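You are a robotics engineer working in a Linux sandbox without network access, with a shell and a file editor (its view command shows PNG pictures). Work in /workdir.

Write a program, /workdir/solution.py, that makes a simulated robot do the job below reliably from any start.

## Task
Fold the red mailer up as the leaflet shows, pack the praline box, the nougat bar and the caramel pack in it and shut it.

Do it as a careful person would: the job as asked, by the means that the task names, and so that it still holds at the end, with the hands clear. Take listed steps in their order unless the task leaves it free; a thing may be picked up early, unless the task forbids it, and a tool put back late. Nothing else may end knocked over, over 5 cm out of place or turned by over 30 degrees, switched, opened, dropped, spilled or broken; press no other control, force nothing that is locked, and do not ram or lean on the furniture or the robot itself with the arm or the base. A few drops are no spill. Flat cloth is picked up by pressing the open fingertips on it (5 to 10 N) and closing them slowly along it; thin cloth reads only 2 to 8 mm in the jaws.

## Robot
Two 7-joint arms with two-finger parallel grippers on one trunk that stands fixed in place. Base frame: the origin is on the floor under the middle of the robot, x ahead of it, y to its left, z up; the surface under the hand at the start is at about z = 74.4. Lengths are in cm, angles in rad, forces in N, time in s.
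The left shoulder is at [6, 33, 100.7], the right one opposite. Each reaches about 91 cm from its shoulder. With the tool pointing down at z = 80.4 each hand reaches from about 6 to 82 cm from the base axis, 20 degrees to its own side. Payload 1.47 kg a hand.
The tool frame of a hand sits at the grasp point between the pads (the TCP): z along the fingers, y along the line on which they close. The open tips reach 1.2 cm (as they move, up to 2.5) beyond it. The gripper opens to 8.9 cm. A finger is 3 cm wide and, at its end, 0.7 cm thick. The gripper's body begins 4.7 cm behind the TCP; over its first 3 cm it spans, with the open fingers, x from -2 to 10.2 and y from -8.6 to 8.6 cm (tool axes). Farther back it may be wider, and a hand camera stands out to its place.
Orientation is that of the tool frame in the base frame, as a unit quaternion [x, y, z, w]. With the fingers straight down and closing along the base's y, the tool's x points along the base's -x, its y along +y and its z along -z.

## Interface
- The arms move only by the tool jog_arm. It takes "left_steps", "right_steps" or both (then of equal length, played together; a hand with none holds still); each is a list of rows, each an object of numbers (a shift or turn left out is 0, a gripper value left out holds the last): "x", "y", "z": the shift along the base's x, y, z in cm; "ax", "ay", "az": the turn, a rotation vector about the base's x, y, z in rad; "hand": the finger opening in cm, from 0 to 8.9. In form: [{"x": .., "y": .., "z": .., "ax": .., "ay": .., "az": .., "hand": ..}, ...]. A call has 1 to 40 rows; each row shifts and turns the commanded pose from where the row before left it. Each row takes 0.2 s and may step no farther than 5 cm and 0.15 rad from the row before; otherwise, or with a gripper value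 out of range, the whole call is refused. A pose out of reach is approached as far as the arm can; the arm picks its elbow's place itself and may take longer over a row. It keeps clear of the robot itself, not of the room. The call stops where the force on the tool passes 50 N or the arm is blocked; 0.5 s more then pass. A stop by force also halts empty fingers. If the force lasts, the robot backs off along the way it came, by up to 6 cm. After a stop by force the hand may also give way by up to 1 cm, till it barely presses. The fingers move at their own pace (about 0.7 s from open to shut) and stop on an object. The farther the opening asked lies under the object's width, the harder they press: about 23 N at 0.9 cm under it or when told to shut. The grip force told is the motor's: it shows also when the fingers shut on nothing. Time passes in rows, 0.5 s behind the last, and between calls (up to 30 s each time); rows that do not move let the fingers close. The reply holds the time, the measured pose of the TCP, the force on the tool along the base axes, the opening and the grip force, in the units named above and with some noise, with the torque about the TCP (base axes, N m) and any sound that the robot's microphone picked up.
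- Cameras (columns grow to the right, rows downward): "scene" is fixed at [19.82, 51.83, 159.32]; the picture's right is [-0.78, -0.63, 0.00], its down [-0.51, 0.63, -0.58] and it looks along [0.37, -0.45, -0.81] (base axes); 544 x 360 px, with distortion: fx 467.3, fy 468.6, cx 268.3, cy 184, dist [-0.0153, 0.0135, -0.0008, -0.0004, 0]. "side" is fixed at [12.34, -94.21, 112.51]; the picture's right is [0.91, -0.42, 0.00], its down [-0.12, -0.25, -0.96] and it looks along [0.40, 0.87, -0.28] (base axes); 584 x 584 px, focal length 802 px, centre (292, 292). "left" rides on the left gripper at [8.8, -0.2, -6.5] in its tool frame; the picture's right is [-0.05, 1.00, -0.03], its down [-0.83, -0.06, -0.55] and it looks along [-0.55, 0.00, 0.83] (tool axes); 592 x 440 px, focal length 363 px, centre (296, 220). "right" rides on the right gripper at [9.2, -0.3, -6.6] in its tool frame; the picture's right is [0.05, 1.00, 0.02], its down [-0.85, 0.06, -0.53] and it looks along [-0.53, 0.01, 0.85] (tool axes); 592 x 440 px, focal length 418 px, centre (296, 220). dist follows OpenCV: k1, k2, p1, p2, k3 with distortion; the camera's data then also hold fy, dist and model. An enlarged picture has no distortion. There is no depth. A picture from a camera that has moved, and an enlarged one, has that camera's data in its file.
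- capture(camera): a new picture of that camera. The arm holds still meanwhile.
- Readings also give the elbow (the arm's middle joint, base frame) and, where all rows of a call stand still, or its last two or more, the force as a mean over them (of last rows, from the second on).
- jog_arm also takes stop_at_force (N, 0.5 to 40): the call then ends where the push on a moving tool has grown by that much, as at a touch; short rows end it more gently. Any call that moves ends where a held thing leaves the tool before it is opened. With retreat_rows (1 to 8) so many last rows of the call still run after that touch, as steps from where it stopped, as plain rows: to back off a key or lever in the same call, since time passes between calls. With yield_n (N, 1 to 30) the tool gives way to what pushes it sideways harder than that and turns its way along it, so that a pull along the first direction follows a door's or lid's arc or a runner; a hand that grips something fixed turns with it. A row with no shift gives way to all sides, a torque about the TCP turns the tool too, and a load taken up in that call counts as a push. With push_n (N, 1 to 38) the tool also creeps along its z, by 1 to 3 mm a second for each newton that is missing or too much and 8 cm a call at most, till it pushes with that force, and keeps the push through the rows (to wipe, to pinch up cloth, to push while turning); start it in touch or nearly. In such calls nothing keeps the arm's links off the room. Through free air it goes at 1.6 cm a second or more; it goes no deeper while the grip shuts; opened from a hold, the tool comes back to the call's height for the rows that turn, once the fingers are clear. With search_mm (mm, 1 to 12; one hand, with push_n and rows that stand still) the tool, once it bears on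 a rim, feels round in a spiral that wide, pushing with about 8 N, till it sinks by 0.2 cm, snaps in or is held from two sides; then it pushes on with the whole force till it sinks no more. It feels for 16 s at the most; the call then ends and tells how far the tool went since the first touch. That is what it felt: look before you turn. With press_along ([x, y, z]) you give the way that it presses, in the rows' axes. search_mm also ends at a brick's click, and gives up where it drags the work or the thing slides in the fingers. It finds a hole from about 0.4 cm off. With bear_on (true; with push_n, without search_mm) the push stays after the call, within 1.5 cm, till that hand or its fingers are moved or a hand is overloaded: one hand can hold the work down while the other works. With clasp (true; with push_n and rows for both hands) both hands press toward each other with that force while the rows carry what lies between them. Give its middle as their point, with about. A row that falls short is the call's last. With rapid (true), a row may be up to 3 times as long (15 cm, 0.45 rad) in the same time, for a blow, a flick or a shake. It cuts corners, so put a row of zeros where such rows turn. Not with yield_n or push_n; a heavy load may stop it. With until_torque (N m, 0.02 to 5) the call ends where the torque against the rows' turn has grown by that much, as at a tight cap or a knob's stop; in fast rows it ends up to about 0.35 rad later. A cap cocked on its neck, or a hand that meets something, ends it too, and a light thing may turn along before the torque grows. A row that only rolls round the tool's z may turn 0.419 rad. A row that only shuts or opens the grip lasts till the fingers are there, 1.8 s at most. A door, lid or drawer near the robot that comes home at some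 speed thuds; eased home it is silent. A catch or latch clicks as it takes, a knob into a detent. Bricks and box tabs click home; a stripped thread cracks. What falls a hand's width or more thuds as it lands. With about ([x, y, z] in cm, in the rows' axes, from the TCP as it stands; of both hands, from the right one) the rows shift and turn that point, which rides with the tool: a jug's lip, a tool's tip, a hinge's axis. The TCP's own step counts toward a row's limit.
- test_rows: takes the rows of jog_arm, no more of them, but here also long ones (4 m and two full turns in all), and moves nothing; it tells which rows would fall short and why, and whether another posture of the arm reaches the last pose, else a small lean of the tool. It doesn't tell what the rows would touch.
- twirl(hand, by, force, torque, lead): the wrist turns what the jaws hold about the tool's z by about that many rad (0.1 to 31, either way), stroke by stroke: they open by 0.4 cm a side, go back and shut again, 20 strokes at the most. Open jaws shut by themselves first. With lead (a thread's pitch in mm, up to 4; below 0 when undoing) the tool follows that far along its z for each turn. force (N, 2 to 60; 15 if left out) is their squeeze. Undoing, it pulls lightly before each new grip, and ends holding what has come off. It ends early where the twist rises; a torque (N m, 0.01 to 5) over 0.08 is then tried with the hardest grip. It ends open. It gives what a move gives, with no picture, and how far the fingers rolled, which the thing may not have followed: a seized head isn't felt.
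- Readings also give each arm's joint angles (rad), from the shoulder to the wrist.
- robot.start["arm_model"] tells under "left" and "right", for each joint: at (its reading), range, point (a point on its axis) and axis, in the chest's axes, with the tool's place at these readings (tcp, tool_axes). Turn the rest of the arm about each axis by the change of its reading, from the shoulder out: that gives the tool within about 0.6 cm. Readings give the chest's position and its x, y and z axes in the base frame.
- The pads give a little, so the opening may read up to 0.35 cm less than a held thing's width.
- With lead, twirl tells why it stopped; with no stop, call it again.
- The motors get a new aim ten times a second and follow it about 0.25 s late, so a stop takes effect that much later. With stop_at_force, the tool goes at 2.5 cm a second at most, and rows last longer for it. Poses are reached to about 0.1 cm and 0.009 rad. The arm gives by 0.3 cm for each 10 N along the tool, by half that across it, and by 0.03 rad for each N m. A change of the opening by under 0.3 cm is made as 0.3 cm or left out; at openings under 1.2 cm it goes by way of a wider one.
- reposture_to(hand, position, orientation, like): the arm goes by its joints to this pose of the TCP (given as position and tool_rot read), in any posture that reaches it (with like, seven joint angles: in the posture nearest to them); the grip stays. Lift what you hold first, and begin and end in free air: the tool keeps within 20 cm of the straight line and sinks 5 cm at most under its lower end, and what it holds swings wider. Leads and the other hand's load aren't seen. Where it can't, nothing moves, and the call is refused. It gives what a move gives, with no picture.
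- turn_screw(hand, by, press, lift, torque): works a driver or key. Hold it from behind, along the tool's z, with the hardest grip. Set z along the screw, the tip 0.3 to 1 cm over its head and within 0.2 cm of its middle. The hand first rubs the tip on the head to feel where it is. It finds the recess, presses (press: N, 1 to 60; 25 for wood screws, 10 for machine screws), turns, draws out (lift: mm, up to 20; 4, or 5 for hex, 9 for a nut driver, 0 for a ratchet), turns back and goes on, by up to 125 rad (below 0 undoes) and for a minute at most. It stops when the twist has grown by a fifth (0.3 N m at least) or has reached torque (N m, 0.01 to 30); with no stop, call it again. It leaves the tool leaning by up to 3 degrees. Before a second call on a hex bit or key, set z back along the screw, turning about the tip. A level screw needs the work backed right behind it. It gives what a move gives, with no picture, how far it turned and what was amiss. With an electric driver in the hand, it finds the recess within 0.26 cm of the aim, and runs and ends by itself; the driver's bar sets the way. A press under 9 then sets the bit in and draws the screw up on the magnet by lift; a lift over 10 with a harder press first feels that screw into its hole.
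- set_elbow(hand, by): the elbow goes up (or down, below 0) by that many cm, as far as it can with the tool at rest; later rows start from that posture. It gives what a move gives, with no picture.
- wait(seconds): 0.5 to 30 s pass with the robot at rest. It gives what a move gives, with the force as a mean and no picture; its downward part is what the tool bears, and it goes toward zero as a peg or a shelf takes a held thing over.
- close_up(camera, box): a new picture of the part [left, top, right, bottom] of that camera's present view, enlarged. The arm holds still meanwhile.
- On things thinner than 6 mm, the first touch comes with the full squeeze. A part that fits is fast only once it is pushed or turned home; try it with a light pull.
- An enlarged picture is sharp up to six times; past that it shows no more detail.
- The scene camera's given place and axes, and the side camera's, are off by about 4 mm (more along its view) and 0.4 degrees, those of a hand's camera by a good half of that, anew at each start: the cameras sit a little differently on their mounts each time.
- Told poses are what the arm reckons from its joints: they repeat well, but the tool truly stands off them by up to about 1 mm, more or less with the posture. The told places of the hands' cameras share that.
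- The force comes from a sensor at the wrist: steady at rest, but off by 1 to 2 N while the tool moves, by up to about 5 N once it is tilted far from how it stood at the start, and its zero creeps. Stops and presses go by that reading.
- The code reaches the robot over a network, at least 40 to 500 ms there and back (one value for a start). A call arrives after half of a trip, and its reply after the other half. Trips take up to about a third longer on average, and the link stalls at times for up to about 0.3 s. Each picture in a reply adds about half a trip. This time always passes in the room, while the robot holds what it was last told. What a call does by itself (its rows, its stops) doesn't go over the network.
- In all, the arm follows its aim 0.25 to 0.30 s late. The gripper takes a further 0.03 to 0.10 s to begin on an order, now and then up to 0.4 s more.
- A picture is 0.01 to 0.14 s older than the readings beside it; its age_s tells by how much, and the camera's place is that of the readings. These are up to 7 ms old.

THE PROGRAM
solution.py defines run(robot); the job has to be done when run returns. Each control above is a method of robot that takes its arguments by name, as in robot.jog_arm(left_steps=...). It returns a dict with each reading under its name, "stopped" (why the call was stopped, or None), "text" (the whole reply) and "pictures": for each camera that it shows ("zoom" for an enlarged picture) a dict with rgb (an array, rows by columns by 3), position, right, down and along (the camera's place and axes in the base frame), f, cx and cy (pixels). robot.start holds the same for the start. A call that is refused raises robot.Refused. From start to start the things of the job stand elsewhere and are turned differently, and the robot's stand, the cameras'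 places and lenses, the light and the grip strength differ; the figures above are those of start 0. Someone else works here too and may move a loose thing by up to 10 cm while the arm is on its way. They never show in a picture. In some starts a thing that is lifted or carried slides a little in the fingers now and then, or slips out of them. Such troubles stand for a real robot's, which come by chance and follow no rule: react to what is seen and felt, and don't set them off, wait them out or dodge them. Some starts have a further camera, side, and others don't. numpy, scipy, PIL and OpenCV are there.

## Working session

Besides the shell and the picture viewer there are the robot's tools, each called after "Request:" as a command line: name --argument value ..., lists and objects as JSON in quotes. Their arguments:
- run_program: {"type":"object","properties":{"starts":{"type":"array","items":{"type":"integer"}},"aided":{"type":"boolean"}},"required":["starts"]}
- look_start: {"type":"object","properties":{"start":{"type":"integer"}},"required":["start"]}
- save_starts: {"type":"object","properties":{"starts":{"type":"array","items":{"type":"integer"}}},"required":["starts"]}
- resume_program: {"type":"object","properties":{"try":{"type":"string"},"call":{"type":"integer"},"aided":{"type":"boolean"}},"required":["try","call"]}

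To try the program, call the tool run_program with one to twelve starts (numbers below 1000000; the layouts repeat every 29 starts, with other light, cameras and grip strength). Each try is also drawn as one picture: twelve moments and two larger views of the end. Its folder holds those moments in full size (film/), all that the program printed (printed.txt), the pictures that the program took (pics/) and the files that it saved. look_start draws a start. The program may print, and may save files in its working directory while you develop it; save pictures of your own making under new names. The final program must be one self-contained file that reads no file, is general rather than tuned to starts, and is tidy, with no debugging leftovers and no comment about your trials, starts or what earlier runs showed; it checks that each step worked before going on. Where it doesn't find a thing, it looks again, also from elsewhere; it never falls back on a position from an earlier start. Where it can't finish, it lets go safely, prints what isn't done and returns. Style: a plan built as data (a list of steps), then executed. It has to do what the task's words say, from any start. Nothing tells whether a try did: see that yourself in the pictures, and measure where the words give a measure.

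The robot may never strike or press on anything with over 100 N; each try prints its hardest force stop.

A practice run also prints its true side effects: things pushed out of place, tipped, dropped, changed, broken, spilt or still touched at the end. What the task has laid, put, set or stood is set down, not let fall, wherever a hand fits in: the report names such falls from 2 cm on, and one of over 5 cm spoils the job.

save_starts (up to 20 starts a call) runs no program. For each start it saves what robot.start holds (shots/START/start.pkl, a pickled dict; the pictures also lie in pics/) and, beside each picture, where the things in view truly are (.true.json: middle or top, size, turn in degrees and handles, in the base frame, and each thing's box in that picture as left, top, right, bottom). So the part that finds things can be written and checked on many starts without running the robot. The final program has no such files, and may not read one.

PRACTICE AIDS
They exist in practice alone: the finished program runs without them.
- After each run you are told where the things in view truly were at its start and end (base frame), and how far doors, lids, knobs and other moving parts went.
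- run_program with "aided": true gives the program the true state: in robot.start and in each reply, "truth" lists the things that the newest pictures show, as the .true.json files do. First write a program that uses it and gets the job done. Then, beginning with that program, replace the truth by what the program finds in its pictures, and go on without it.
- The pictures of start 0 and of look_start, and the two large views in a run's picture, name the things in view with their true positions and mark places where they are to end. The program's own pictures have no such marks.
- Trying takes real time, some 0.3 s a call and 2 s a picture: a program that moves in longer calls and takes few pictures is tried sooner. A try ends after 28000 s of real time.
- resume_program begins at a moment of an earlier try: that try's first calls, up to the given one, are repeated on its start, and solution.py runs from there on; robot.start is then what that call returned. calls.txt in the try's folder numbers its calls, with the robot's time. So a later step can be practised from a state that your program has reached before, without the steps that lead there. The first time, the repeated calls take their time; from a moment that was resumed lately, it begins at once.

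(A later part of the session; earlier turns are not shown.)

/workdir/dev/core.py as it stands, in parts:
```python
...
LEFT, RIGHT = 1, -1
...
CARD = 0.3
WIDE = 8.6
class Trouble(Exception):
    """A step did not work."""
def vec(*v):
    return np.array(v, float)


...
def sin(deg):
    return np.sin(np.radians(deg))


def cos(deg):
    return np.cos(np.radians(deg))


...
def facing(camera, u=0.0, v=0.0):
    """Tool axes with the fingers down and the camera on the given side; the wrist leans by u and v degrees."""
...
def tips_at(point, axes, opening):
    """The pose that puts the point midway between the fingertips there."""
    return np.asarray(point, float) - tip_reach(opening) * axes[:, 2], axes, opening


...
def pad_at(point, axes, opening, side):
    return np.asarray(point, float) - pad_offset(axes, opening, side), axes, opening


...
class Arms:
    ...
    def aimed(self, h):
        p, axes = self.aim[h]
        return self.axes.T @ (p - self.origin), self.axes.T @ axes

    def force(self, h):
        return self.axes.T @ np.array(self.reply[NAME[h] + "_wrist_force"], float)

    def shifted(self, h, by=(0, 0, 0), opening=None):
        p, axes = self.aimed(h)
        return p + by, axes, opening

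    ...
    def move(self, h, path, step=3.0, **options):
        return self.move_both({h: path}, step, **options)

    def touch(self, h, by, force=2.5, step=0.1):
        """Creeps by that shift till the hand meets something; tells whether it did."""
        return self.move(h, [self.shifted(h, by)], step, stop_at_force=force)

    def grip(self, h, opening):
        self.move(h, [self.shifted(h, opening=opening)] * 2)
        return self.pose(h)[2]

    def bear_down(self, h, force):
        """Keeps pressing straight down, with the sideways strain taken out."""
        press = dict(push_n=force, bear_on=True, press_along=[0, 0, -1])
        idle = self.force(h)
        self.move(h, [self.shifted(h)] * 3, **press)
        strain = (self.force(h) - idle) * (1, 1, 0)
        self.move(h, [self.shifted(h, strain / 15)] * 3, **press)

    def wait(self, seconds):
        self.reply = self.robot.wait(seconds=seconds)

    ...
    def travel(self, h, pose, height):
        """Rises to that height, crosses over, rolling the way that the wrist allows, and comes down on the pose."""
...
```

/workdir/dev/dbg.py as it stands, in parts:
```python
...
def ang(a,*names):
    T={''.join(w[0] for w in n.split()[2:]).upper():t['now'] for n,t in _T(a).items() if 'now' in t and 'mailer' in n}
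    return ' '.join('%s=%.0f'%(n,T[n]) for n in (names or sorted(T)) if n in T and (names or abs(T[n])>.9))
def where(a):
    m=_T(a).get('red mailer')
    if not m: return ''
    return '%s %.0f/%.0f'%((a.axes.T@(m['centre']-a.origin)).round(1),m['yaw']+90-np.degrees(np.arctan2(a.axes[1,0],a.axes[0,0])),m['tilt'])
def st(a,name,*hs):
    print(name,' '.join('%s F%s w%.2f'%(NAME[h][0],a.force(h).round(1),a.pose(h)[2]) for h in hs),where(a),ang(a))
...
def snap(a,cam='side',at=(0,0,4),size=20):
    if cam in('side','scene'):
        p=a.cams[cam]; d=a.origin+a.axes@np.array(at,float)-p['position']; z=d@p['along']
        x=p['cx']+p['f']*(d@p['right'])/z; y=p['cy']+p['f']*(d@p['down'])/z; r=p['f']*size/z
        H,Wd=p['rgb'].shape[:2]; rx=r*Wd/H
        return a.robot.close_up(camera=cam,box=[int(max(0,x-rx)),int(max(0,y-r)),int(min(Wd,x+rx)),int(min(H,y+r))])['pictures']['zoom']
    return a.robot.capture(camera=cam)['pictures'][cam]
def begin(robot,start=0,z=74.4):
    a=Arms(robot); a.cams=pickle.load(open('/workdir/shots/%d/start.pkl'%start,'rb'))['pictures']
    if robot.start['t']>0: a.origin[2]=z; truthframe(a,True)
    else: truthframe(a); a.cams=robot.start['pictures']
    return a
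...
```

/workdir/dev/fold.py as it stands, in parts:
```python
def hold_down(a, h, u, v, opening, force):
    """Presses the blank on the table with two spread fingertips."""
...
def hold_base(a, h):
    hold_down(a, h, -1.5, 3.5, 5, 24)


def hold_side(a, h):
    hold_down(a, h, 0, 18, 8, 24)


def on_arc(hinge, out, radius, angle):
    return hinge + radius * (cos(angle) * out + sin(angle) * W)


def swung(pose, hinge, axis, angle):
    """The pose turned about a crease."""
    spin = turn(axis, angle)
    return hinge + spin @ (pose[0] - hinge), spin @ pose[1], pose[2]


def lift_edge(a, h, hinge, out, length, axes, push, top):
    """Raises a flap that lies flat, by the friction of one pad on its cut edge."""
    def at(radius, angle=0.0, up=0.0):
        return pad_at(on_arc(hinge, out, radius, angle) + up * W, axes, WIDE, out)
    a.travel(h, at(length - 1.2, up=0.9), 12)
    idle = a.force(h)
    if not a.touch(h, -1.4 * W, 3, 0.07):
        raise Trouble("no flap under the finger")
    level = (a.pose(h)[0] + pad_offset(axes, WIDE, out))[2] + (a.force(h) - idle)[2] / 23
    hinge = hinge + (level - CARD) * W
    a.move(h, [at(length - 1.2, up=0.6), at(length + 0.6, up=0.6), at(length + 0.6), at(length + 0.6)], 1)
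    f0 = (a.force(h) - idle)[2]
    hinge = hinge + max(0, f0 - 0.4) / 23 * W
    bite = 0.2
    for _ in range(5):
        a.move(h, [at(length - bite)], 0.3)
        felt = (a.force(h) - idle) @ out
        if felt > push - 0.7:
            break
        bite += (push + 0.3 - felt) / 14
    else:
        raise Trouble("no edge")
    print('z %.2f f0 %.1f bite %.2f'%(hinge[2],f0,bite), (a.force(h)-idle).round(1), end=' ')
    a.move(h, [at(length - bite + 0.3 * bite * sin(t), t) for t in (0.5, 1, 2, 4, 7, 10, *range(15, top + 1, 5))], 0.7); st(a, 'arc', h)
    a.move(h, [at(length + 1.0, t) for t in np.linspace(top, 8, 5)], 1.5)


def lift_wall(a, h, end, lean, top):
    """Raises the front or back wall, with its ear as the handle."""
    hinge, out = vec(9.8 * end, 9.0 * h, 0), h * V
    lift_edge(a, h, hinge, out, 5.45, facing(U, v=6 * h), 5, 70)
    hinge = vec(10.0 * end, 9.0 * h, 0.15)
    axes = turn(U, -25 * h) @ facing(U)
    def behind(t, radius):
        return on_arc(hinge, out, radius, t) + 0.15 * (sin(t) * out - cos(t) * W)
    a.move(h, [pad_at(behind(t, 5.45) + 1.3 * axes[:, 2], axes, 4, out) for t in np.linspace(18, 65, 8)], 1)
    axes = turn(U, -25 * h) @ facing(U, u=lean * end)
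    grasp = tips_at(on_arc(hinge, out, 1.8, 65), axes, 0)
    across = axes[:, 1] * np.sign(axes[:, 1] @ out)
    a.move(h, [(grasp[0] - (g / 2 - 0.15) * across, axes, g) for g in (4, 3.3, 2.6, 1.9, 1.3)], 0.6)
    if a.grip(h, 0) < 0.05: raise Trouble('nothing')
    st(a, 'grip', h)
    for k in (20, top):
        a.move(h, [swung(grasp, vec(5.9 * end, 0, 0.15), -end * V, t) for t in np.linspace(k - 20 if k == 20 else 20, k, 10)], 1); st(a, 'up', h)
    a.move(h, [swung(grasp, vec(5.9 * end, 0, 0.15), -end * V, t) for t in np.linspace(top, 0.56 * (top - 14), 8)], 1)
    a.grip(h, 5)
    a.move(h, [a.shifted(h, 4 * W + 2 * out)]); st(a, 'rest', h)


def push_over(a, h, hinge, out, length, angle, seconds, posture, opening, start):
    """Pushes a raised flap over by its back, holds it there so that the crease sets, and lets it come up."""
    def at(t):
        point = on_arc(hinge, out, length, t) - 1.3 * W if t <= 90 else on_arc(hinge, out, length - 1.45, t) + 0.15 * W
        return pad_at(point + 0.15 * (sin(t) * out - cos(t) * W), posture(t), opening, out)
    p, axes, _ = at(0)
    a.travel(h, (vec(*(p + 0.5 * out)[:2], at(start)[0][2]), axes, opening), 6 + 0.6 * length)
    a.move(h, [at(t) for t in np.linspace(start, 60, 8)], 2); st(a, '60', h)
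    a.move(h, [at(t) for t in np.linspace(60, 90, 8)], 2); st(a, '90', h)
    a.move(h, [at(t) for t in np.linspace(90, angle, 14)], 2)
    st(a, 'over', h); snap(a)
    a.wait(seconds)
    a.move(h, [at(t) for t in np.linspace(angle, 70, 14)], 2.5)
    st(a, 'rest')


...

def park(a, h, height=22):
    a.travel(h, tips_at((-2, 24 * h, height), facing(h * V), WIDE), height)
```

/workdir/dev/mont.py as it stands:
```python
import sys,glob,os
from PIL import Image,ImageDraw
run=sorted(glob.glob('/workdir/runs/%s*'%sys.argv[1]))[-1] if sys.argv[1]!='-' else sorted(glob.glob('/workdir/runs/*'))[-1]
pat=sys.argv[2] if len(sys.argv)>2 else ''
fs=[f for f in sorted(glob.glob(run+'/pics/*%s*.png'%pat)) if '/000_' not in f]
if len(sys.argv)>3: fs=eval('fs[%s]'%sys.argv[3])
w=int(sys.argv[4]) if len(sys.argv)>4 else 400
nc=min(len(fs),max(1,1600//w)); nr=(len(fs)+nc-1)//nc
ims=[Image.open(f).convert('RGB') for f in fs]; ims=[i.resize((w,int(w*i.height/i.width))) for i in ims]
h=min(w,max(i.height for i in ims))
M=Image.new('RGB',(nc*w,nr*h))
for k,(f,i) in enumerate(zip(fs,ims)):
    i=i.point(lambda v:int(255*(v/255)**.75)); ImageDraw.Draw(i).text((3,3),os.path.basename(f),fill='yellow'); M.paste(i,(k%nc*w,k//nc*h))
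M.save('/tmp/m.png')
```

Request:
run_program --starts '[0]' --aided true

```text
start 0: the program ran to its end; ended at 144 s after 58 calls; force stops 0; side effects: sweets box right inner is still touched; picture: runs/031_start0/film.png
truly, at the start (base frame, cm): red mailer middle [42.8, 3.3, 74.5], turned -87.0 degrees; praline box middle [51.5, -40.5, 75.2], turned -27.0 degrees; red mailer inside top [43.2, 3.3, 74.7], turned -87.0 degrees; nougat bar middle [48.7, -27.8, 75.1], turned -26.0 degrees; caramel pack middle [35.9, -27.1, 75.2], turned 119.0 degrees; red mailer front wall middle [33.5, 2.8, 74.5], turned to 0.0 degrees (shut 90.0, open 0.0); red mailer left front ear middle [32.9, 14.4, 74.5], turned to -0.0 degrees (shut 90.0, open 0.0); red mailer left outer wall middle [42.1, 16.1, 74.5], turned to -0.0 degrees (shut 90.0, open 0.0); red mailer back wall middle [52.1, 3.8, 74.5], turned to -0.0 degrees (shut 90.0, open 0.0); red mailer right front ear middle [34.2, -8.8, 74.5], turned to -0.0 degrees (shut 90.0, open 0.0); red mailer right outer wall middle [43.5, -9.5, 74.5], turned to -0.0 degrees (shut 90.0, open 0.0); red mailer left wall top middle [41.9, 19.9, 74.5], turned to 0.0 degrees (shut 90.0, open 0.0); red mailer left back ear middle [51.4, 15.4, 74.5], turned to 0.0 degrees (shut 90.0, open 0.0); red mailer right wall top middle [43.7, -13.3, 74.5], turned to 0.0 degrees (shut 90.0, open 0.0); red mailer right back ear middle [52.6, -7.8, 74.5], turned to 0.0 degrees (shut 90.0, open 0.0); red mailer left inner wall middle [41.7, 23.6, 74.5], turned to 0.0 degrees (shut 90.0, open 0.0)
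truly, at the end (base frame, cm): red mailer middle [45.1, 3.1, 74.5], turned -92.0 degrees; praline box middle [51.5, -40.5, 75.2], turned -27.0 degrees; red mailer inside top [45.5, 3.1, 74.7], turned -92.0 degrees; nougat bar middle [48.7, -27.8, 75.1], turned -26.0 degrees; caramel pack middle [35.9, -27.1, 75.2], turned 119.0 degrees; red mailer right wall top middle [44.5, -13.4, 74.5], turned to -0.3 degrees (shut 90.0, open 0.0); red mailer right inner wall middle [44.4, -17.2, 74.5], turned to 0.3 degrees (shut 90.0, open 0.0); red mailer right outer wall middle [44.7, -9.7, 74.5], turned to 0.0 degrees (shut 90.0, open 0.0); red mailer front wall middle [38.2, 3.4, 77.8], turned to 72.2 degrees (shut 90.0, open 0.0); red mailer right front ear middle [37.7, -8.2, 77.7], turned to -1.0 degrees (shut 90.0, open 0.0); red mailer right back ear middle [53.6, -8.8, 76.0], turned to 0.1 degrees (shut 90.0, open 0.0); red mailer left front ear middle [38.4, 15.0, 77.6], turned to -3.9 degrees (shut 90.0, open 0.0); red mailer right lid wing middle [62.0, -8.2, 80.1], turned to 0.1 degrees (shut 90.0, open 0.0); red mailer back wall middle [54.1, 2.8, 76.1], turned to 26.1 degrees (shut 90.0, open 0.0); red mailer left outer wall middle [45.5, 15.9, 74.5], turned to 0.0 degrees (shut 90.0, open 0.0); red mailer left back ear middle [53.7, 14.0, 77.3], turned to 34.6 degrees (shut 90.0, open 0.0)
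truly, parts that move: red mailer front wall turns from 90 (shut) to 0 (open) degrees: 0 at the start, 0 to 143.4 on the way, 72.2 at the end; red mailer left front ear turns from 90 (shut) to 0 (open) degrees: -0 at the start, -17.7 to 68 on the way, -3.9 at the end; red mailer left outer wall turns from 90 (shut) to 0 (open) degrees: -0 at the start, -0 to 0.1 on the way, 0 at the end; red mailer back wall turns from 90 (shut) to 0 (open) degrees: -0 at the start, -0 to 68.1 on the way, 26.1 at the end; red mailer right front ear turns from 90 (shut) to 0 (open) degrees: -0 at the start, -14.6 to -0 on the way, -1 at the end; red mailer right outer wall turns from 90 (shut) to 0 (open) degrees: -0 at the start, -0 to 0.1 on the way, 0 at the end; red mailer left wall top turns from 90 (shut) to 0 (open) degrees: 0 at the start, 0 to 0 on the way, -0 at the end; red mailer left back ear turns from 90 (shut) to 0 (open) degrees: 0 at the start, 0 to 67.8 on the way, 34.6 at the end
hold r F[-2.6  0.9 22.6] w5.28 [0.  0.  0.1] -0/0 
z 0.07 f0 0.6 bite 0.36 [0.2 5.6 0.8] arc l F[-3.3  3.8  5.5] w8.76 [0.  0.  0.1] -0/0 LFE=68
grip l F[0.6 3.6 1.3] w0.32 [-0.1 -0.1  0.1] 1/0 FW=1 LFE=65
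up l F[-1.4 -1.2 -2.2] w0.28 [0.  0.  0.1] -0/0 FW=20 LFE=65
up l F[-3.  -4.   0.6] w0.32 [0.  0.  0.1] -0/0 FW=64 LFE=64
rest l F[-1.1  0.2  0.6] w5.04 [ 0.1 -0.   0.1] -0/0 FW=28 LFE=35
z 0.10 f0 1.1 bite 0.40 [1.1 5.4 0.4] arc l F[0.  2.6 3.5] w8.76 [ 0.1 -0.   0.1] -0/0 FW=28 LBE=68
grip l F[0.3 4.5 0.3] w0.32 [ 0.1 -0.1  0.1] -0/0 FW=28 LBE=66
up l F[-0.2 -1.3 -2.2] w0.32 [ 0.1 -0.   0.1] -0/0 BW=19 FW=28 LBE=65
up l F[2.1 1.3 1.6] w0.32 [ 0.1 -0.   0.1] -0/0 BW=68 FW=28 LBE=65 LFE=35
rest l F[-0.8  0.3  0.7] w4.96 [ 0.1 -0.1  0.1] -0/0 BW=27 FW=28 LBE=35
hold r F[-2.2 -0.7 23. ] w8.56 [ 0.1 -0.1  0.1] -0/0 BW=27 LBE=35
60 l F[-0.5  0.2  0.5] w8.56 [ 0.1 -0.1  0.1] -0/0 BW=27 LBE=35
90 l F[-0.5  0.2  0.3] w8.56 [ 0.1 -0.1  0.1] -0/0 LBE=35 LFE=35
over l F[-0.9 -0.3  1.7] w8.56 [ 0.1 -0.1  0.1] -0/0 FW=23
rest  [ 0.1 -0.1  0.1] -0/0 BW=27 LBE=35
60 l F[-3.1  0.5  0.2] w3.00 [ 0.1 -0.1  0.1] -0/0 BW=27 FW=56 LBE=35 LFE=12
90 l F[-3.8 -0.3  0.3] w3.00 [ 0.2 -0.   0.1] -0/0 BW=27 FW=88 LBE=35 LFE=12
over l F[-6.5 -2.5 12.7] w3.72 [ 2.3 -0.3  0.1] -5/0 BW=26 FW=142 LBE=35 LFE=-11 RFE=-10
rest  [ 2.3 -0.3  0.1] -5/0 BW=26 FW=72 LBE=35 LFE=-4 RFE=-1
```

```bash
cd /workdir; python3 dev/mont.py - '' : 330
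```

```text
(no output)
```

View /tmp/m.png

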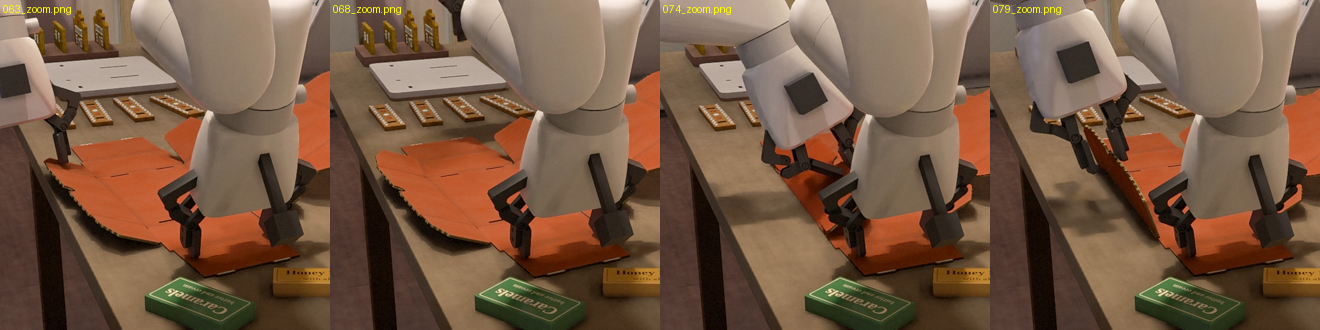

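```bash
cd /workdir; sed -n 40,60p runs/031_start0/calls.txt | cut -c1-150; ls runs/031_start0/film; python3 -c "
from PIL import Image
import glob
f=sorted(glob.glob('runs/031_start0/film/*.png'))
ims=[Image.open('runs/031_start0/pics/074_zoom.png').convert('RGB')]+[Image.open(x).convert('RGB') for x in f[8:9]]
print([i.size for i in ims])
M=Image.new('RGB',(sum(i.width for i in ims),max(i.height for i in ims)));x=0
for i in ims: M.paste(i.point(lambda v:int(255*(v/255)**.7)),(x,0)); x+=i.width
M.save('/tmp/m.png')"
```

```text
40 100.1 s jog_arm
41 105.0 s jog_arm
42 107.6 s jog_arm
43 110.2 s jog_arm
44 114.5 s jog_arm
45 114.7 s close_up
46 117.7 s wait
47 122.1 s jog_arm
48 123.5 s jog_arm
49 123.7 s close_up
50 127.6 s jog_arm
51 130.0 s jog_arm
52 132.4 s jog_arm
53 136.0 s jog_arm
54 136.3 s close_up
55 139.1 s wait
56 140.7 s jog_arm
57 143.5 s jog_arm
58 143.8 s close_up
00_0s.png
01_15s.png
02_28s.png
03_40s.png
04_52s.png
05_65s.png
06_76s.png
07_88s.png
08_100s.png
09_114s.png
10_130s.png
11_144s.png
[(584, 584), (640, 400)]
```

View /tmp/m.png

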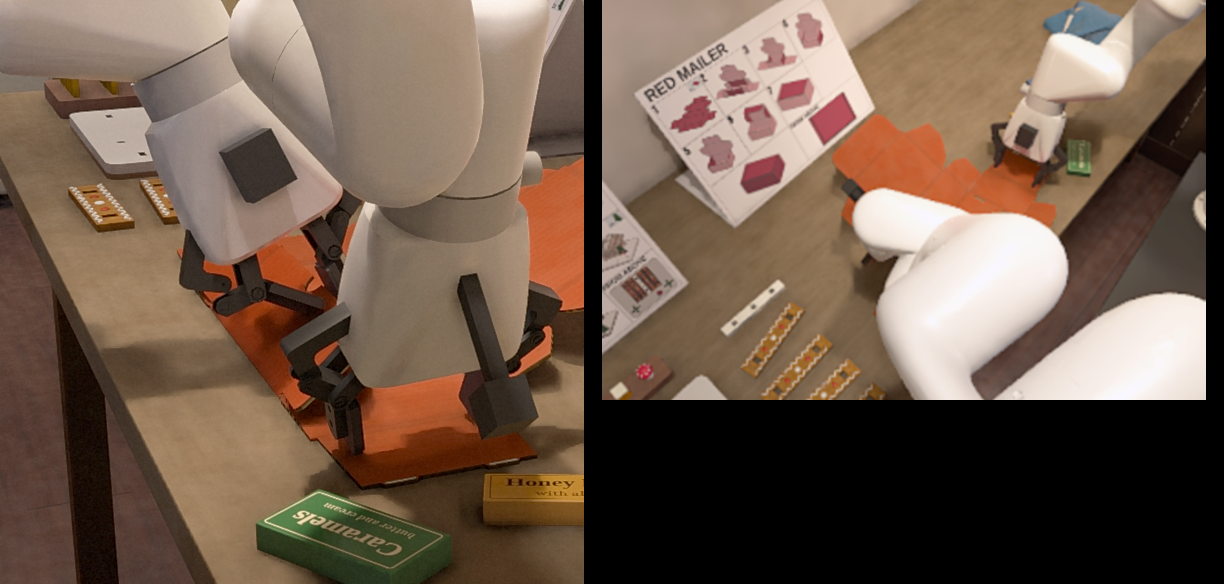

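```bash
cd /workdir/dev; cat > e4.py <<'EOF'
def run(robot):
    a=begin(robot); h=LEFT
    hinge,out,length=vec(-5.9,-3.5,0),-U,6.9
    def at(t):
        point = on_arc(hinge, out, length, t) - 1.3 * W if t <= 90 else on_arc(hinge, out, length - 1.45, t) + 0.15 * W
        return pad_at(point + 0.15 * (sin(t) * out - cos(t) * W), facing(h * V, u=-5, v=12 * h), 5, out)
    for top,secs in[(125,0),(125,0),(125,10),(125,20),(125,30),(125,30),(125,30),(133,0),(133,30),(138,0),(138,30)]:
        a.move(h,[at(t) for t in np.linspace(85,top,7)],2); print(top,secs,a.force(h).round(1),ang(a,'FW','LFE','RFE'),end=' ')
        if secs: a.wait(secs)
        a.move(h,[at(t) for t in np.linspace(top,55,9)],2); a.wait(1); print('rest',ang(a,'FW'),where(a))
    a.wait(30); print(ang(a,'FW')); a.wait(30); print(ang(a,'FW'))
EOF
./mk e4.py
```

```text
(no output)
```

Request:
resume_program --try "031_start0" --call 52 --aided true

```text
start 0: the program ran to its end; ended at 454 s after 42 calls; force stops 0; side effects: sweets box right inner is still touched; picture: runs/032_start0/film.png
truly, at the start (base frame, cm): red mailer middle [42.8, 3.3, 74.5], turned -87.0 degrees; praline box middle [51.5, -40.5, 75.2], turned -27.0 degrees; red mailer inside top [43.2, 3.3, 74.7], turned -87.0 degrees; nougat bar middle [48.7, -27.8, 75.1], turned -26.0 degrees; caramel pack middle [35.9, -27.1, 75.2], turned 119.0 degrees; red mailer front wall middle [33.5, 2.8, 74.5], turned to 0.0 degrees (shut 90.0, open 0.0); red mailer left front ear middle [32.9, 14.4, 74.5], turned to -0.0 degrees (shut 90.0, open 0.0); red mailer left outer wall middle [42.1, 16.1, 74.5], turned to -0.0 degrees (shut 90.0, open 0.0); red mailer back wall middle [52.1, 3.8, 74.5], turned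 to -0.0 degrees (shut 90.0, open 0.0); red mailer right front ear middle [34.2, -8.8, 74.5], turned to -0.0 degrees (shut 90.0, open 0.0); red mailer right outer wall middle [43.5, -9.5, 74.5], turned to -0.0 degrees (shut 90.0, open 0.0); red mailer left wall top middle [41.9, 19.9, 74.5], turned to 0.0 degrees (shut 90.0, open 0.0); red mailer left back ear middle [51.4, 15.4, 74.5], turned to 0.0 degrees (shut 90.0, open 0.0); red mailer right wall top middle [43.7, -13.3, 74.5], turned to 0.0 degrees (shut 90.0, open 0.0); red mailer right back ear middle [52.6, -7.8, 74.5], turned to 0.0 degrees (shut 90.0, open 0.0); red mailer left inner wall middle [41.7, 23.6, 74.5], turned to 0.0 degrees (shut 90.0, open 0.0)
truly, at the end (base frame, cm): red mailer middle [43.3, 3.2, 74.5], turned -88.0 degrees; praline box middle [51.5, -40.5, 75.2], turned -27.0 degrees; red mailer inside top [43.7, 3.3, 74.7], turned -88.0 degrees; nougat bar middle [48.7, -27.8, 75.1], turned -26.0 degrees; caramel pack middle [35.9, -27.1, 75.2], turned 119.0 degrees; red mailer right wall top middle [43.9, -13.3, 74.5], turned to -0.3 degrees (shut 90.0, open 0.0); red mailer right inner wall middle [44.1, -17.0, 74.5], turned to 0.3 degrees (shut 90.0, open 0.0); red mailer front wall middle [36.7, 3.0, 77.9], turned to 79.4 degrees (shut 90.0, open 0.0); red mailer right outer wall middle [43.8, -9.5, 74.5], turned to 0.0 degrees (shut 90.0, open 0.0); red mailer right front ear middle [37.2, -8.6, 77.8], turned to -0.9 degrees (shut 90.0, open 0.0); red mailer right back ear middle [52.6, -8.0, 76.0], turned to 0.1 degrees (shut 90.0, open 0.0); red mailer left front ear middle [36.8, 14.6, 77.9], turned to 11.5 degrees (shut 90.0, open 0.0); red mailer back wall middle [52.2,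 3.6, 76.1], turned to 26.5 degrees (shut 90.0, open 0.0); red mailer left outer wall middle [42.7, 16.0, 74.5], turned to -0.0 degrees (shut 90.0, open 0.0); red mailer right lid wing middle [60.9, -6.8, 80.2], turned to 0.0 degrees (shut 90.0, open 0.0); red mailer left back ear middle [51.0, 14.7, 77.4], turned to 34.6 degrees (shut 90.0, open 0.0)
truly, parts that move: red mailer front wall turns from 90 (shut) to 0 (open) degrees: 0 at the start, 0 to 134 on the way, 79.4 at the end; red mailer left front ear turns from 90 (shut) to 0 (open) degrees: -0 at the start, -0.7 to 68 on the way, 11.5 at the end; red mailer left outer wall turns from 90 (shut) to 0 (open) degrees: -0 at the start, -2.9 to 0.1 on the way, -0 at the end; red mailer back wall turns from 90 (shut) to 0 (open) degrees: -0 at the start, -0 to 68.1 on the way, 26.5 at the end; red mailer right front ear turns from 90 (shut) to 0 (open) degrees: -0 at the start, -0.9 to -0 on the way, -0.9 at the end; red mailer right outer wall turns from 90 (shut) to 0 (open) degrees: -0 at the start, -0 to 0.8 on the way, 0 at the end; red mailer left wall top turns from 90 (shut) to 0 (open) degrees: 0 at the start, 0 to 0 on the way, -0 at the end; red mailer left back ear turns from 90 (shut) to 0 (open) degrees: 0 at the start, 0 to 67.8 on the way, 34.6 at the end
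125 0 [-3.9 -0.3  1.5] FW=124 LFE=6 RFE=-0 rest FW=63 [ 0.1 -0.   0.1] -0/0
125 0 [-3.1 -1.1  2.3] FW=123 LFE=5 RFE=-0 rest FW=66 [ 0.1 -0.   0.1] -0/0
125 10 [-3.  -1.2  2.5] FW=123 LFE=5 RFE=-1 rest FW=73 [ 0.1 -0.   0.1] -0/0
125 20 [-2.7  0.4  1.7] FW=124 LFE=6 RFE=-1 rest FW=73 [ 0.1 -0.   0.1] -0/0
125 30 [-2.4 -0.5  2.8] FW=123 LFE=5 RFE=-1 rest FW=73 [ 0.1 -0.   0.1] -0/0
125 30 [-3.1 -0.4  1.3] FW=123 LFE=6 RFE=-1 rest FW=73 [ 0.2 -0.   0.1] -0/0
125 30 [-2.7  0.4  2.2] FW=122 LFE=6 RFE=-1 rest FW=73 [ 0.2 -0.   0.1] -1/0
133 0 [-2.2  0.4  2.5] FW=130 LFE=4 RFE=-1 rest FW=74 [ 0.2 -0.   0.1] -1/0
133 30 [-2.6  1.5  2.1] FW=130 LFE=3 RFE=-1 rest FW=77 [ 0.2 -0.1  0.1] -1/0
138 0 [-3.   0.1  2.4] FW=134 LFE=2 RFE=-1 rest FW=78 [ 0.2 -0.1  0.1] -1/0
138 30 [-3.  -0.3  2.3] FW=134 LFE=2 RFE=-1 rest FW=80 [ 0.3 -0.   0.1] -1/0
FW=79
FW=79
```

```bash
cd /workdir/dev; python3 - <<'EOF'
s=open('fold.py').read()
i=s.index("def push_over"); j=s.index("def park")
s=s[:i]+'''def push_over(a, h, hinge, out, length, depth, angles, seconds, posture, opening):
    """Pushes a raised flap over by its back, holds it there so that the crease sets, and lets it come up."""
    def at(t):
        point = on_arc(hinge, out, length, t) - depth * W if t <= 90 else on_arc(hinge, out, length - depth - 0.15, t) + 0.15 * W
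        return pad_at(point + 0.15 * (sin(t) * out - cos(t) * W), posture(t), opening, out)
    start, over, back = angles
    p, axes, _ = at(start)
    a.travel(h, (p + 1.2 * out, axes, opening), 6 + 0.6 * length)
    a.move(h, [at(t) for t in np.linspace(start, 90, 14)], 2); st(a, '90', h)
    a.move(h, [at(t) for t in np.linspace(90, over, 10)], 2)
    st(a, 'over', h)
    a.wait(seconds)
    a.move(h, [at(t) for t in np.linspace(over, back, 12)], 2.5)
    st(a, 'rest')


def crease_back_wall(a, h):
    push_over(a, h, vec(5.9, 11.0 * h, 0), U, 17.2, 3, (24, 138, 68), 12, lambda t: facing(h * V, u=5 * cos(t) - max(0, t - 90) / 3, v=15 * h), WIDE)
    a.move(h, [a.shifted(h, 10 * h * V)])


def crease_front_wall(a, h):
    a.travel(h, tips_at((-12, 18 * h, 14), facing(h * V, v=5 * h), 5), 14)
    push_over(a, h, vec(-5.9, -3.5 * h, 0), -U, 6.9, 1.3, (22, 140, 62), 12, lambda t: facing(h * V, u=-5, v=5 * h), 5)


def hold_inside(a, h):
    a.travel(h, tips_at((0, 4 * h, 1.6), facing(h * V, v=15 * h), 0), 14)
    if not a.touch(h, -2 * W, 3, 0.15):
        raise Trouble("no card under the holding hand")
    a.bear_down(h, 22)
    st(a, 'hold', h)


def fold_ear(a, h, end):
    """Sweeps an ear round its upright crease with the shut fingers, low down, and holds it so that the crease sets."""
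    hinge = vec(6.1 * end, 9.0 * h, 2.4)
    leans = {1: ([10, -15, -25], [30, 27, 20]), -1: ([-12, 0, 15], [12, 15, 20])}[end]

    def at(t, radius=4.2):
        along, push = cos(t) * h * V - sin(t) * end * U, -sin(t) * h * V - cos(t) * end * U
        u, v = (np.interp(t, [0, 60, 155], lean) for lean in leans)
        axes = facing(h * V, u, v * h)
        bulk = 1.6 * abs(axes[:, 0] @ push) + 0.7 * abs(axes[:, 1] @ push) + CARD / 2
        return tips_at(hinge + radius * along - bulk * push, axes, 0)
    a.travel(h, tips_at((-3, 21 * h, 14), facing(h * V, v=20 * h), 0), 14)
    a.travel(h, at(-15, 9), 12)
    a.move(h, [at(-20, 5)])
    for k in ((0, 40), (40, 90), (90, 158)):
        a.move(h, [at(t, np.interp(t, [0, 45], [5, 4.2])) for t in np.linspace(*k, 8)], 1); st(a, str(k[1]), h)
    snap(a, 'scene', (0, 0, 4), 14)
    a.wait(10)
    a.move(h, [at(t) for t in np.linspace(158, 75, 8)], 1.5); st(a, 'rest')


'''+s[j:]
s=s.replace("    print('z %.2f f0 %.1f bite %.2f'%(hinge[2],f0,bite), (a.force(h)-idle).round(1), end=' ')\n","").replace("; st(a, 'up', h)","").replace("    st(a, 'grip', h)\n","")
open('fold.py','w').write(s)
EOF
cat > e3.py <<'EOF'
def run(robot):
    a=begin(robot)
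    try:
        park(a,LEFT); hold_base(a,RIGHT)
        lift_wall(a,LEFT,-1,30,65)
        lift_wall(a,LEFT,1,15,70)
        hold_side(a,RIGHT)
        crease_back_wall(a,LEFT); snap(a)
        crease_front_wall(a,LEFT)
        park(a,LEFT,14); hold_inside(a,RIGHT); snap(a)
        fold_ear(a,LEFT,1); fold_ear(a,LEFT,-1)
        park(a,RIGHT,14); hold_inside(a,LEFT)
        fold_ear(a,RIGHT,1); fold_ear(a,RIGHT,-1)
    except Trouble as e: print('TROUBLE',e); st(a,'',LEFT,RIGHT)
    snap(a)
EOF
./mk e3.py
```

```text
(no output)
```

Request:
run_program --starts '[0]' --aided true

```text
start 0: the program ran to its end; ended at 291 s after 101 calls; force stops 0; side effects: sweets box is still touched; sweets box left front ear is still touched; picture: runs/033_start0/film.png
truly, at the start (base frame, cm): red mailer middle [42.8, 3.3, 74.5], turned -87.0 degrees; praline box middle [51.5, -40.5, 75.2], turned -27.0 degrees; red mailer inside top [43.2, 3.3, 74.7], turned -87.0 degrees; nougat bar middle [48.7, -27.8, 75.1], turned -26.0 degrees; caramel pack middle [35.9, -27.1, 75.2], turned 119.0 degrees; red mailer front wall middle [33.5, 2.8, 74.5], turned to 0.0 degrees (shut 90.0, open 0.0); red mailer left front ear middle [32.9, 14.4, 74.5], turned to -0.0 degrees (shut 90.0, open 0.0); red mailer left outer wall middle [42.1, 16.1, 74.5], turned to -0.0 degrees (shut 90.0, open 0.0); red mailer back wall middle [52.1, 3.8, 74.5], turned to -0.0 degrees (shut 90.0, open 0.0); red mailer right front ear middle [34.2, -8.8, 74.5], turned to -0.0 degrees (shut 90.0, open 0.0); red mailer right outer wall middle [43.5, -9.5, 74.5], turned to -0.0 degrees (shut 90.0, open 0.0); red mailer left wall top middle [41.9, 19.9, 74.5], turned to 0.0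 degrees (shut 90.0, open 0.0); red mailer left back ear middle [51.4, 15.4, 74.5], turned to 0.0 degrees (shut 90.0, open 0.0); red mailer right wall top middle [43.7, -13.3, 74.5], turned to 0.0 degrees (shut 90.0, open 0.0); red mailer right back ear middle [52.6, -7.8, 74.5], turned to 0.0 degrees (shut 90.0, open 0.0); red mailer left inner wall middle [41.7, 23.6, 74.5], turned to 0.0 degrees (shut 90.0, open 0.0)
truly, at the end (base frame, cm): red mailer middle [43.8, 4.0, 74.5], turned -86.0 degrees; praline box middle [51.5, -40.5, 75.2], turned -27.0 degrees; red mailer inside top [44.2, 4.0, 74.7], turned -86.0 degrees; nougat bar middle [48.7, -27.8, 75.1], turned -26.0 degrees; caramel pack middle [35.9, -27.1, 75.2], turned 119.0 degrees; red mailer right front ear middle [40.1, -4.7, 78.4], turned to 103.2 degrees (shut 90.0, open 0.0); red mailer right outer wall middle [44.7, -8.8, 74.5], turned to 0.0 degrees (shut 90.0, open 0.0); red mailer left front ear middle [38.9, 11.8, 78.4], turned to 109.7 degrees (shut 90.0, open 0.0); red mailer right wall top middle [45.0, -12.6, 74.5], turned to -0.3 degrees (shut 90.0, open 0.0); red mailer front wall middle [37.0, 3.5, 77.8], turned to 75.0 degrees (shut 90.0, open 0.0); red mailer back wall middle [51.1, 4.5, 77.7], turned to 65.5 degrees (shut 90.0, open 0.0); red mailer right inner wall middle [45.2, -16.3, 74.5], turned to 0.2 degrees (shut 90.0, open 0.0); red mailer left outer wall middle [42.9, 16.7, 74.5], turned to 0.0 degrees (shut 90.0, open 0.0); red mailer right back ear middle [49.4, -5.4, 78.6], turned to 73.1 degrees (shut 90.0, open 0.0); red mailer left back ear middle [49.1, 15.7, 78.1], turned to 29.8 degrees (shut 90.0, open 0.0); red mailer left wall top middle [42.6, 20.5, 74.5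], turned to 0.9 degrees (shut 90.0, open 0.0)
truly, parts that move: red mailer front wall turns from 90 (shut) to 0 (open) degrees: 0 at the start, 0 to 123.9 on the way, 75 at the end; red mailer left front ear turns from 90 (shut) to 0 (open) degrees: -0 at the start, -0 to 163.5 on the way, 109.7 at the end; red mailer left outer wall turns from 90 (shut) to 0 (open) degrees: -0 at the start, -6.3 to 0.1 on the way, 0 at the end; red mailer back wall turns from 90 (shut) to 0 (open) degrees: -0 at the start, -0 to 74.7 on the way, 65.5 at the end; red mailer right front ear turns from 90 (shut) to 0 (open) degrees: -0 at the start, -1.4 to 172 on the way, 103.2 at the end; red mailer right outer wall turns from 90 (shut) to 0 (open) degrees: -0 at the start, -0 to 1.5 on the way, 0 at the end; red mailer left wall top turns from 90 (shut) to 0 (open) degrees: 0 at the start, 0 to 1.3 on the way, 0.9 at the end; red mailer left back ear turns from 90 (shut) to 0 (open) degrees: 0 at the start, 0 to 68.2 on the way, 29.8 at the end
3] w5.28 [0.  0.  0.1] -0/0 
arc l F[-1.3  2.6  3.8] w8.72 [0.  0.  0.1] -0/0 LFE=68
rest l F[-1.  -0.3  0.3] w5.04 [ 0.1 -0.   0.1] -0/0 FW=28 LFE=35
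arc l F[-0.9  3.3  5. ] w8.76 [ 0.1 -0.   0.1] -0/0 FW=28 LBE=68
rest l F[-1.1  0.2  0.9] w4.96 [ 0.1 -0.1  0.1] -0/0 BW=27 FW=28 LBE=34
hold r F[-2.1 -0.4 23. ] w8.56 [ 0.1 -0.1  0.1] -0/0 BW=27 LBE=34
90 l F[0.7 1.1 0.6] w8.60 [ 0.1 -0.1  0.1] -0/0 L=7 LBE=34 LLW=2
over l F[0.1 1.2 2.2] w8.60 [ 0.1 -0.1  0.4] -0/2 L=24 LFE=34 LLW=10 LOW=-6 RBE=-1 ROW=2
rest  [ 0.1 -0.1  0.1] -0/0 BW=71 L=13 LBE=21 LLW=2 RBE=-1
90 l F[-3.1  0.1  0.1] w5.04 [ 0.2 -0.1  0.1] -0/0 BW=71 FW=86 L=13 LFE=34 RBE=-1
over l F[-3.3  0.1  2.8] w5.08 [ 1.7 -0.2  0.3] -4/1 BW=69 FW=124 L=12 LBE=21 LFE=8 RBE=-1 RFE=-1 ROW=1
rest  [ 1.7 -0.2  0.2] -4/0 BW=69 FW=73 L=12 LFE=18 RBE=-1 RFE=-1
hold r F[ 2.1  0.5 19.9] w0.00 [ 1.7 -0.2  0.1] -4/0 BW=69 FW=73 L=12 LFE=18 LIW=1 RBE=-1 RFE=-1
40 l F[-1.2  0.3  1.3] w0.00 [ 1.7 -0.2  0.1] -4/0 BW=68 FW=73 LBE=30 LFE=18 LIW=1 LLW=1 LWT=1 RBE=-1 RFE=-1
90 l F[-1.1  0.5  1.1] w0.00 [ 1.7 -0.2  0.1] -4/0 BW=68 FW=73 LBE=30 LFE=18 LIW=1 LWT=1 RBE=-1 RFE=-1
158 l F[-0.4  1.   2.4] w0.00 [ 1.7 -0.3  0.1] -4/0 BW=68 FW=65 LBE=30 LFE=134 LLW=1 LWT=1 RBE=-1 RFE=-1
rest  [ 1.5 -0.2  0.1] -2/0 BW=68 FW=58 LBE=30 LFE=71 LIW=1 LWT=1 RBE=-1 RFE=-1
40 l F[-0.8  0.4  0.3] w0.00 [ 1.5 -0.2  0.1] -2/0 BW=68 FW=58 LBE=30 LFE=71 LIW=1 LWT=1 RBE=-1 RFE=-1
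90 l F[-1.3  0.8  0.4] w0.00 [ 1.5 -0.2  0.1] -2/0 BW=68 FW=61 LBE=30 LFE=88 LIW=1 LWT=1 RBE=-1 RFE=-1
158 l F[-0.2  0.7  0.2] w0.00 [ 1.5 -0.2  0.1] -2/0 BW=68 FW=62 L=12 LBE=30 LFE=163 LWT=1 RBE=-1 RFE=-1
rest  [ 1.5 -0.2  0.1] -2/0 BW=68 FW=61 LBE=30 LFE=98 LIW=1 LWT=1 RBE=-1 RFE=-1
hold l F[ 1.1 -0.3 21.2] w0.00 [ 1.5 -0.2  0.1] -2/0 BW=68 FW=66 L=12 LBE=30 LFE=98 LIW=1 LLW=1 LWT=1
40 r F[ 1.2 -0.6 -0.2] w0.00 [0.8 0.1 0.1] -3/0 BW=75 FW=73 LBE=30 LFE=101 RBE=46 RFE=-1
90 r F[ 0.5 -1.1  0.1] w0.00 [0.8 0.1 0.1] -3/0 BW=74 FW=73 LBE=30 LFE=101 RBE=85 RFE=-1
158 r F[-0.4 -0.8  0.3] w0.00 [1.3 0.4 0.1] 1/0 BW=66 FW=73 LBE=30 LFE=106 LWT=1 RBE=126 RFE=-1
rest  [1.3 0.4 0.1] 1/0 BW=66 FW=73 LBE=30 LFE=106 LWT=1 RBE=73 RFE=-1
40 r F[-1.9 -3.2  5.1] w0.00 [1.5 0.7 0.1] 3/0 BW=66 FW=74 LBE=30 LFE=108 LWT=1 RBE=73 RFE=14
90 r F[-0.2 -2.1 -0.8] w0.00 [1.5 0.8 0.1] 4/0 BW=66 FW=75 LBE=30 LFE=109 LWT=1 RBE=73 RFE=64
158 r F[ 3.3 -2.5  1.6] w0.00 [1.1 0.6 0.1] 2/0 BW=66 FW=75 LBE=30 LFE=108 LWT=1 RBE=73 RFE=172
rest  [1.  0.6 0.1] 1/0 BW=66 FW=75 LBE=30 LFE=110 RBE=73 RFE=103
```

```bash
cd /workdir; dev/p; python3 dev/mont.py - '' : 330
```

```text
(no output)
```

View /tmp/m.png

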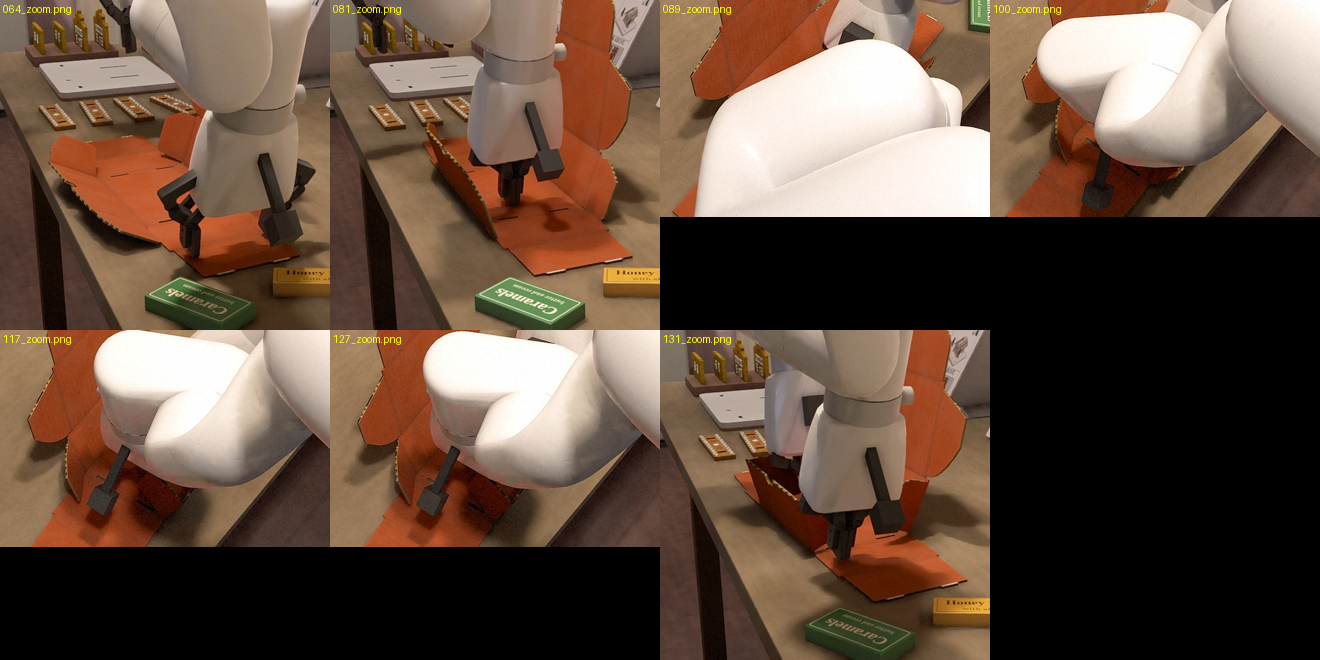

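```bash
cd /workdir/dev; python3 - <<'EOF'
s=open('fold.py').read()
i=s.index("def lift_wall"); j=s.index("def push_over")
s=s[:i]+'''def take_flap(a, h, hinge, length, push, radius, lean):
    """Raises a flat flap on that hand's side and pinches it at 65 degrees; returns the pose of the grip."""
    out = h * V
    lift_edge(a, h, hinge, out, length, facing(U, v=6 * h), push, 70)
    hinge = hinge + CARD / 2 * W
    axes = facing(U, v=25 * h)
    a.move(h, [pad_at(on_arc(hinge, out, length, t - 1.5) + 1.3 * axes[:, 2], axes, 4, out) for t in np.linspace(18, 65, 8)], 1)
    axes = facing(U, lean, 25 * h)
    grasp = tips_at(on_arc(hinge, out, radius, 65), axes, 0)
    across = axes[:, 1] * np.sign(axes[:, 1] @ out)
    a.move(h, [(grasp[0] - (g - CARD) / 2 * across, axes, g) for g in (4, 3.3, 2.6, 1.9, 1.3)], 0.6)
    a.move(h, [grasp] * 4)
    if a.pose(h)[2] < 0.1:
        raise Trouble('nothing')
    st(a, 'taken', h)
    return grasp


def lift_wall(a, h, end, lean, top):
    """Raises the front or back wall, with its ear as the handle."""
    grasp = take_flap(a, h, vec(9.8 * end, 9.0 * h, 0), 5.45, 5, 1.8, lean * end)
    a.move(h, [swung(grasp, vec(5.9 * end, 0, 0.15), -end * V, t) for t in np.linspace(0, top, 16)], 1); st(a, 'up', h)
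    if end == 1:
        a.move(h, [swung(grasp, vec(5.9 * end, 0, 0.15), -end * V, t) for t in np.linspace(top, 0.56 * (top - 14), 8)], 1)
        let_go(a, h)


def let_go(a, h, opening=5):
    a.grip(h, opening)
    a.move(h, [a.shifted(h, -5 * a.aimed(h)[1][:, 2])]); st(a, 'rest', h)


def front_grip(h, angle, opening=0, radius=3.9):
    pose = tips_at(vec(-5.9, 4 * h, 0.15 + radius), facing(h * V, v=10 * h), opening)
    return swung(pose, vec(-5.9, 0, 0.15), V, angle - 90)


def crease_front_wall(a, h):
    a.move(h, [a.shifted(h, 9 * W)])
    a.travel(h, front_grip(h, 60, 3, 9), 12)
    a.move(h, [(*front_grip(h, 60)[:2], 3)], 1); st(a, 'round', h)
    a.grip(h, 0); st(a, 'both', h, -h)
    let_go(a, -h); park(a, -h, 14)
    a.move(h, [front_grip(h, t) for t in np.linspace(60, 130, 14)]); st(a, 'over', h); snap(a)
    a.wait(12)
    a.move(h, [front_grip(h, t) for t in np.linspace(130, 76, 10)])
    let_go(a, h, 3)


'''+s[j:]
i=s.rindex("def crease_front_wall"); j=s.index("def fold_ear")
s=s[:i]+s[j:]
s=s.replace("hold_down(a, h, -1.5, 3.5, 5, 24)","hold_down(a, h, 0, 3.0, 5, 26)")
s=s.replace("    snap(a, 'scene', (0, 0, 4), 14)\n","").replace("; st(a, 'arc', h)","")
open('fold.py','w').write(s)
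d=open('dbg.py').read()
d=d.replace("abs(T[n])>.9","abs(T[n])>1.6")
open('dbg.py','w').write(d)
EOF
cat > e3.py <<'EOF'
def run(robot):
    a=begin(robot)
    try:
        park(a,LEFT); hold_base(a,RIGHT)
        lift_wall(a,LEFT,-1,25,60)
        crease_front_wall(a,RIGHT)
        hold_base(a,RIGHT)
        lift_wall(a,LEFT,1,15,66)
        hold_side(a,RIGHT)
        crease_back_wall(a,LEFT); snap(a)
        park(a,LEFT,14); hold_base(a,RIGHT); snap(a)
        fold_ear(a,LEFT,1); fold_ear(a,LEFT,-1)
        park(a,RIGHT,14); hold_base(a,LEFT)
        fold_ear(a,RIGHT,1); fold_ear(a,RIGHT,-1)
    except Trouble as e: print('TROUBLE',e); st(a,'',LEFT,RIGHT)
    snap(a)
EOF
./mk e3.py
```

```text
(no output)
```

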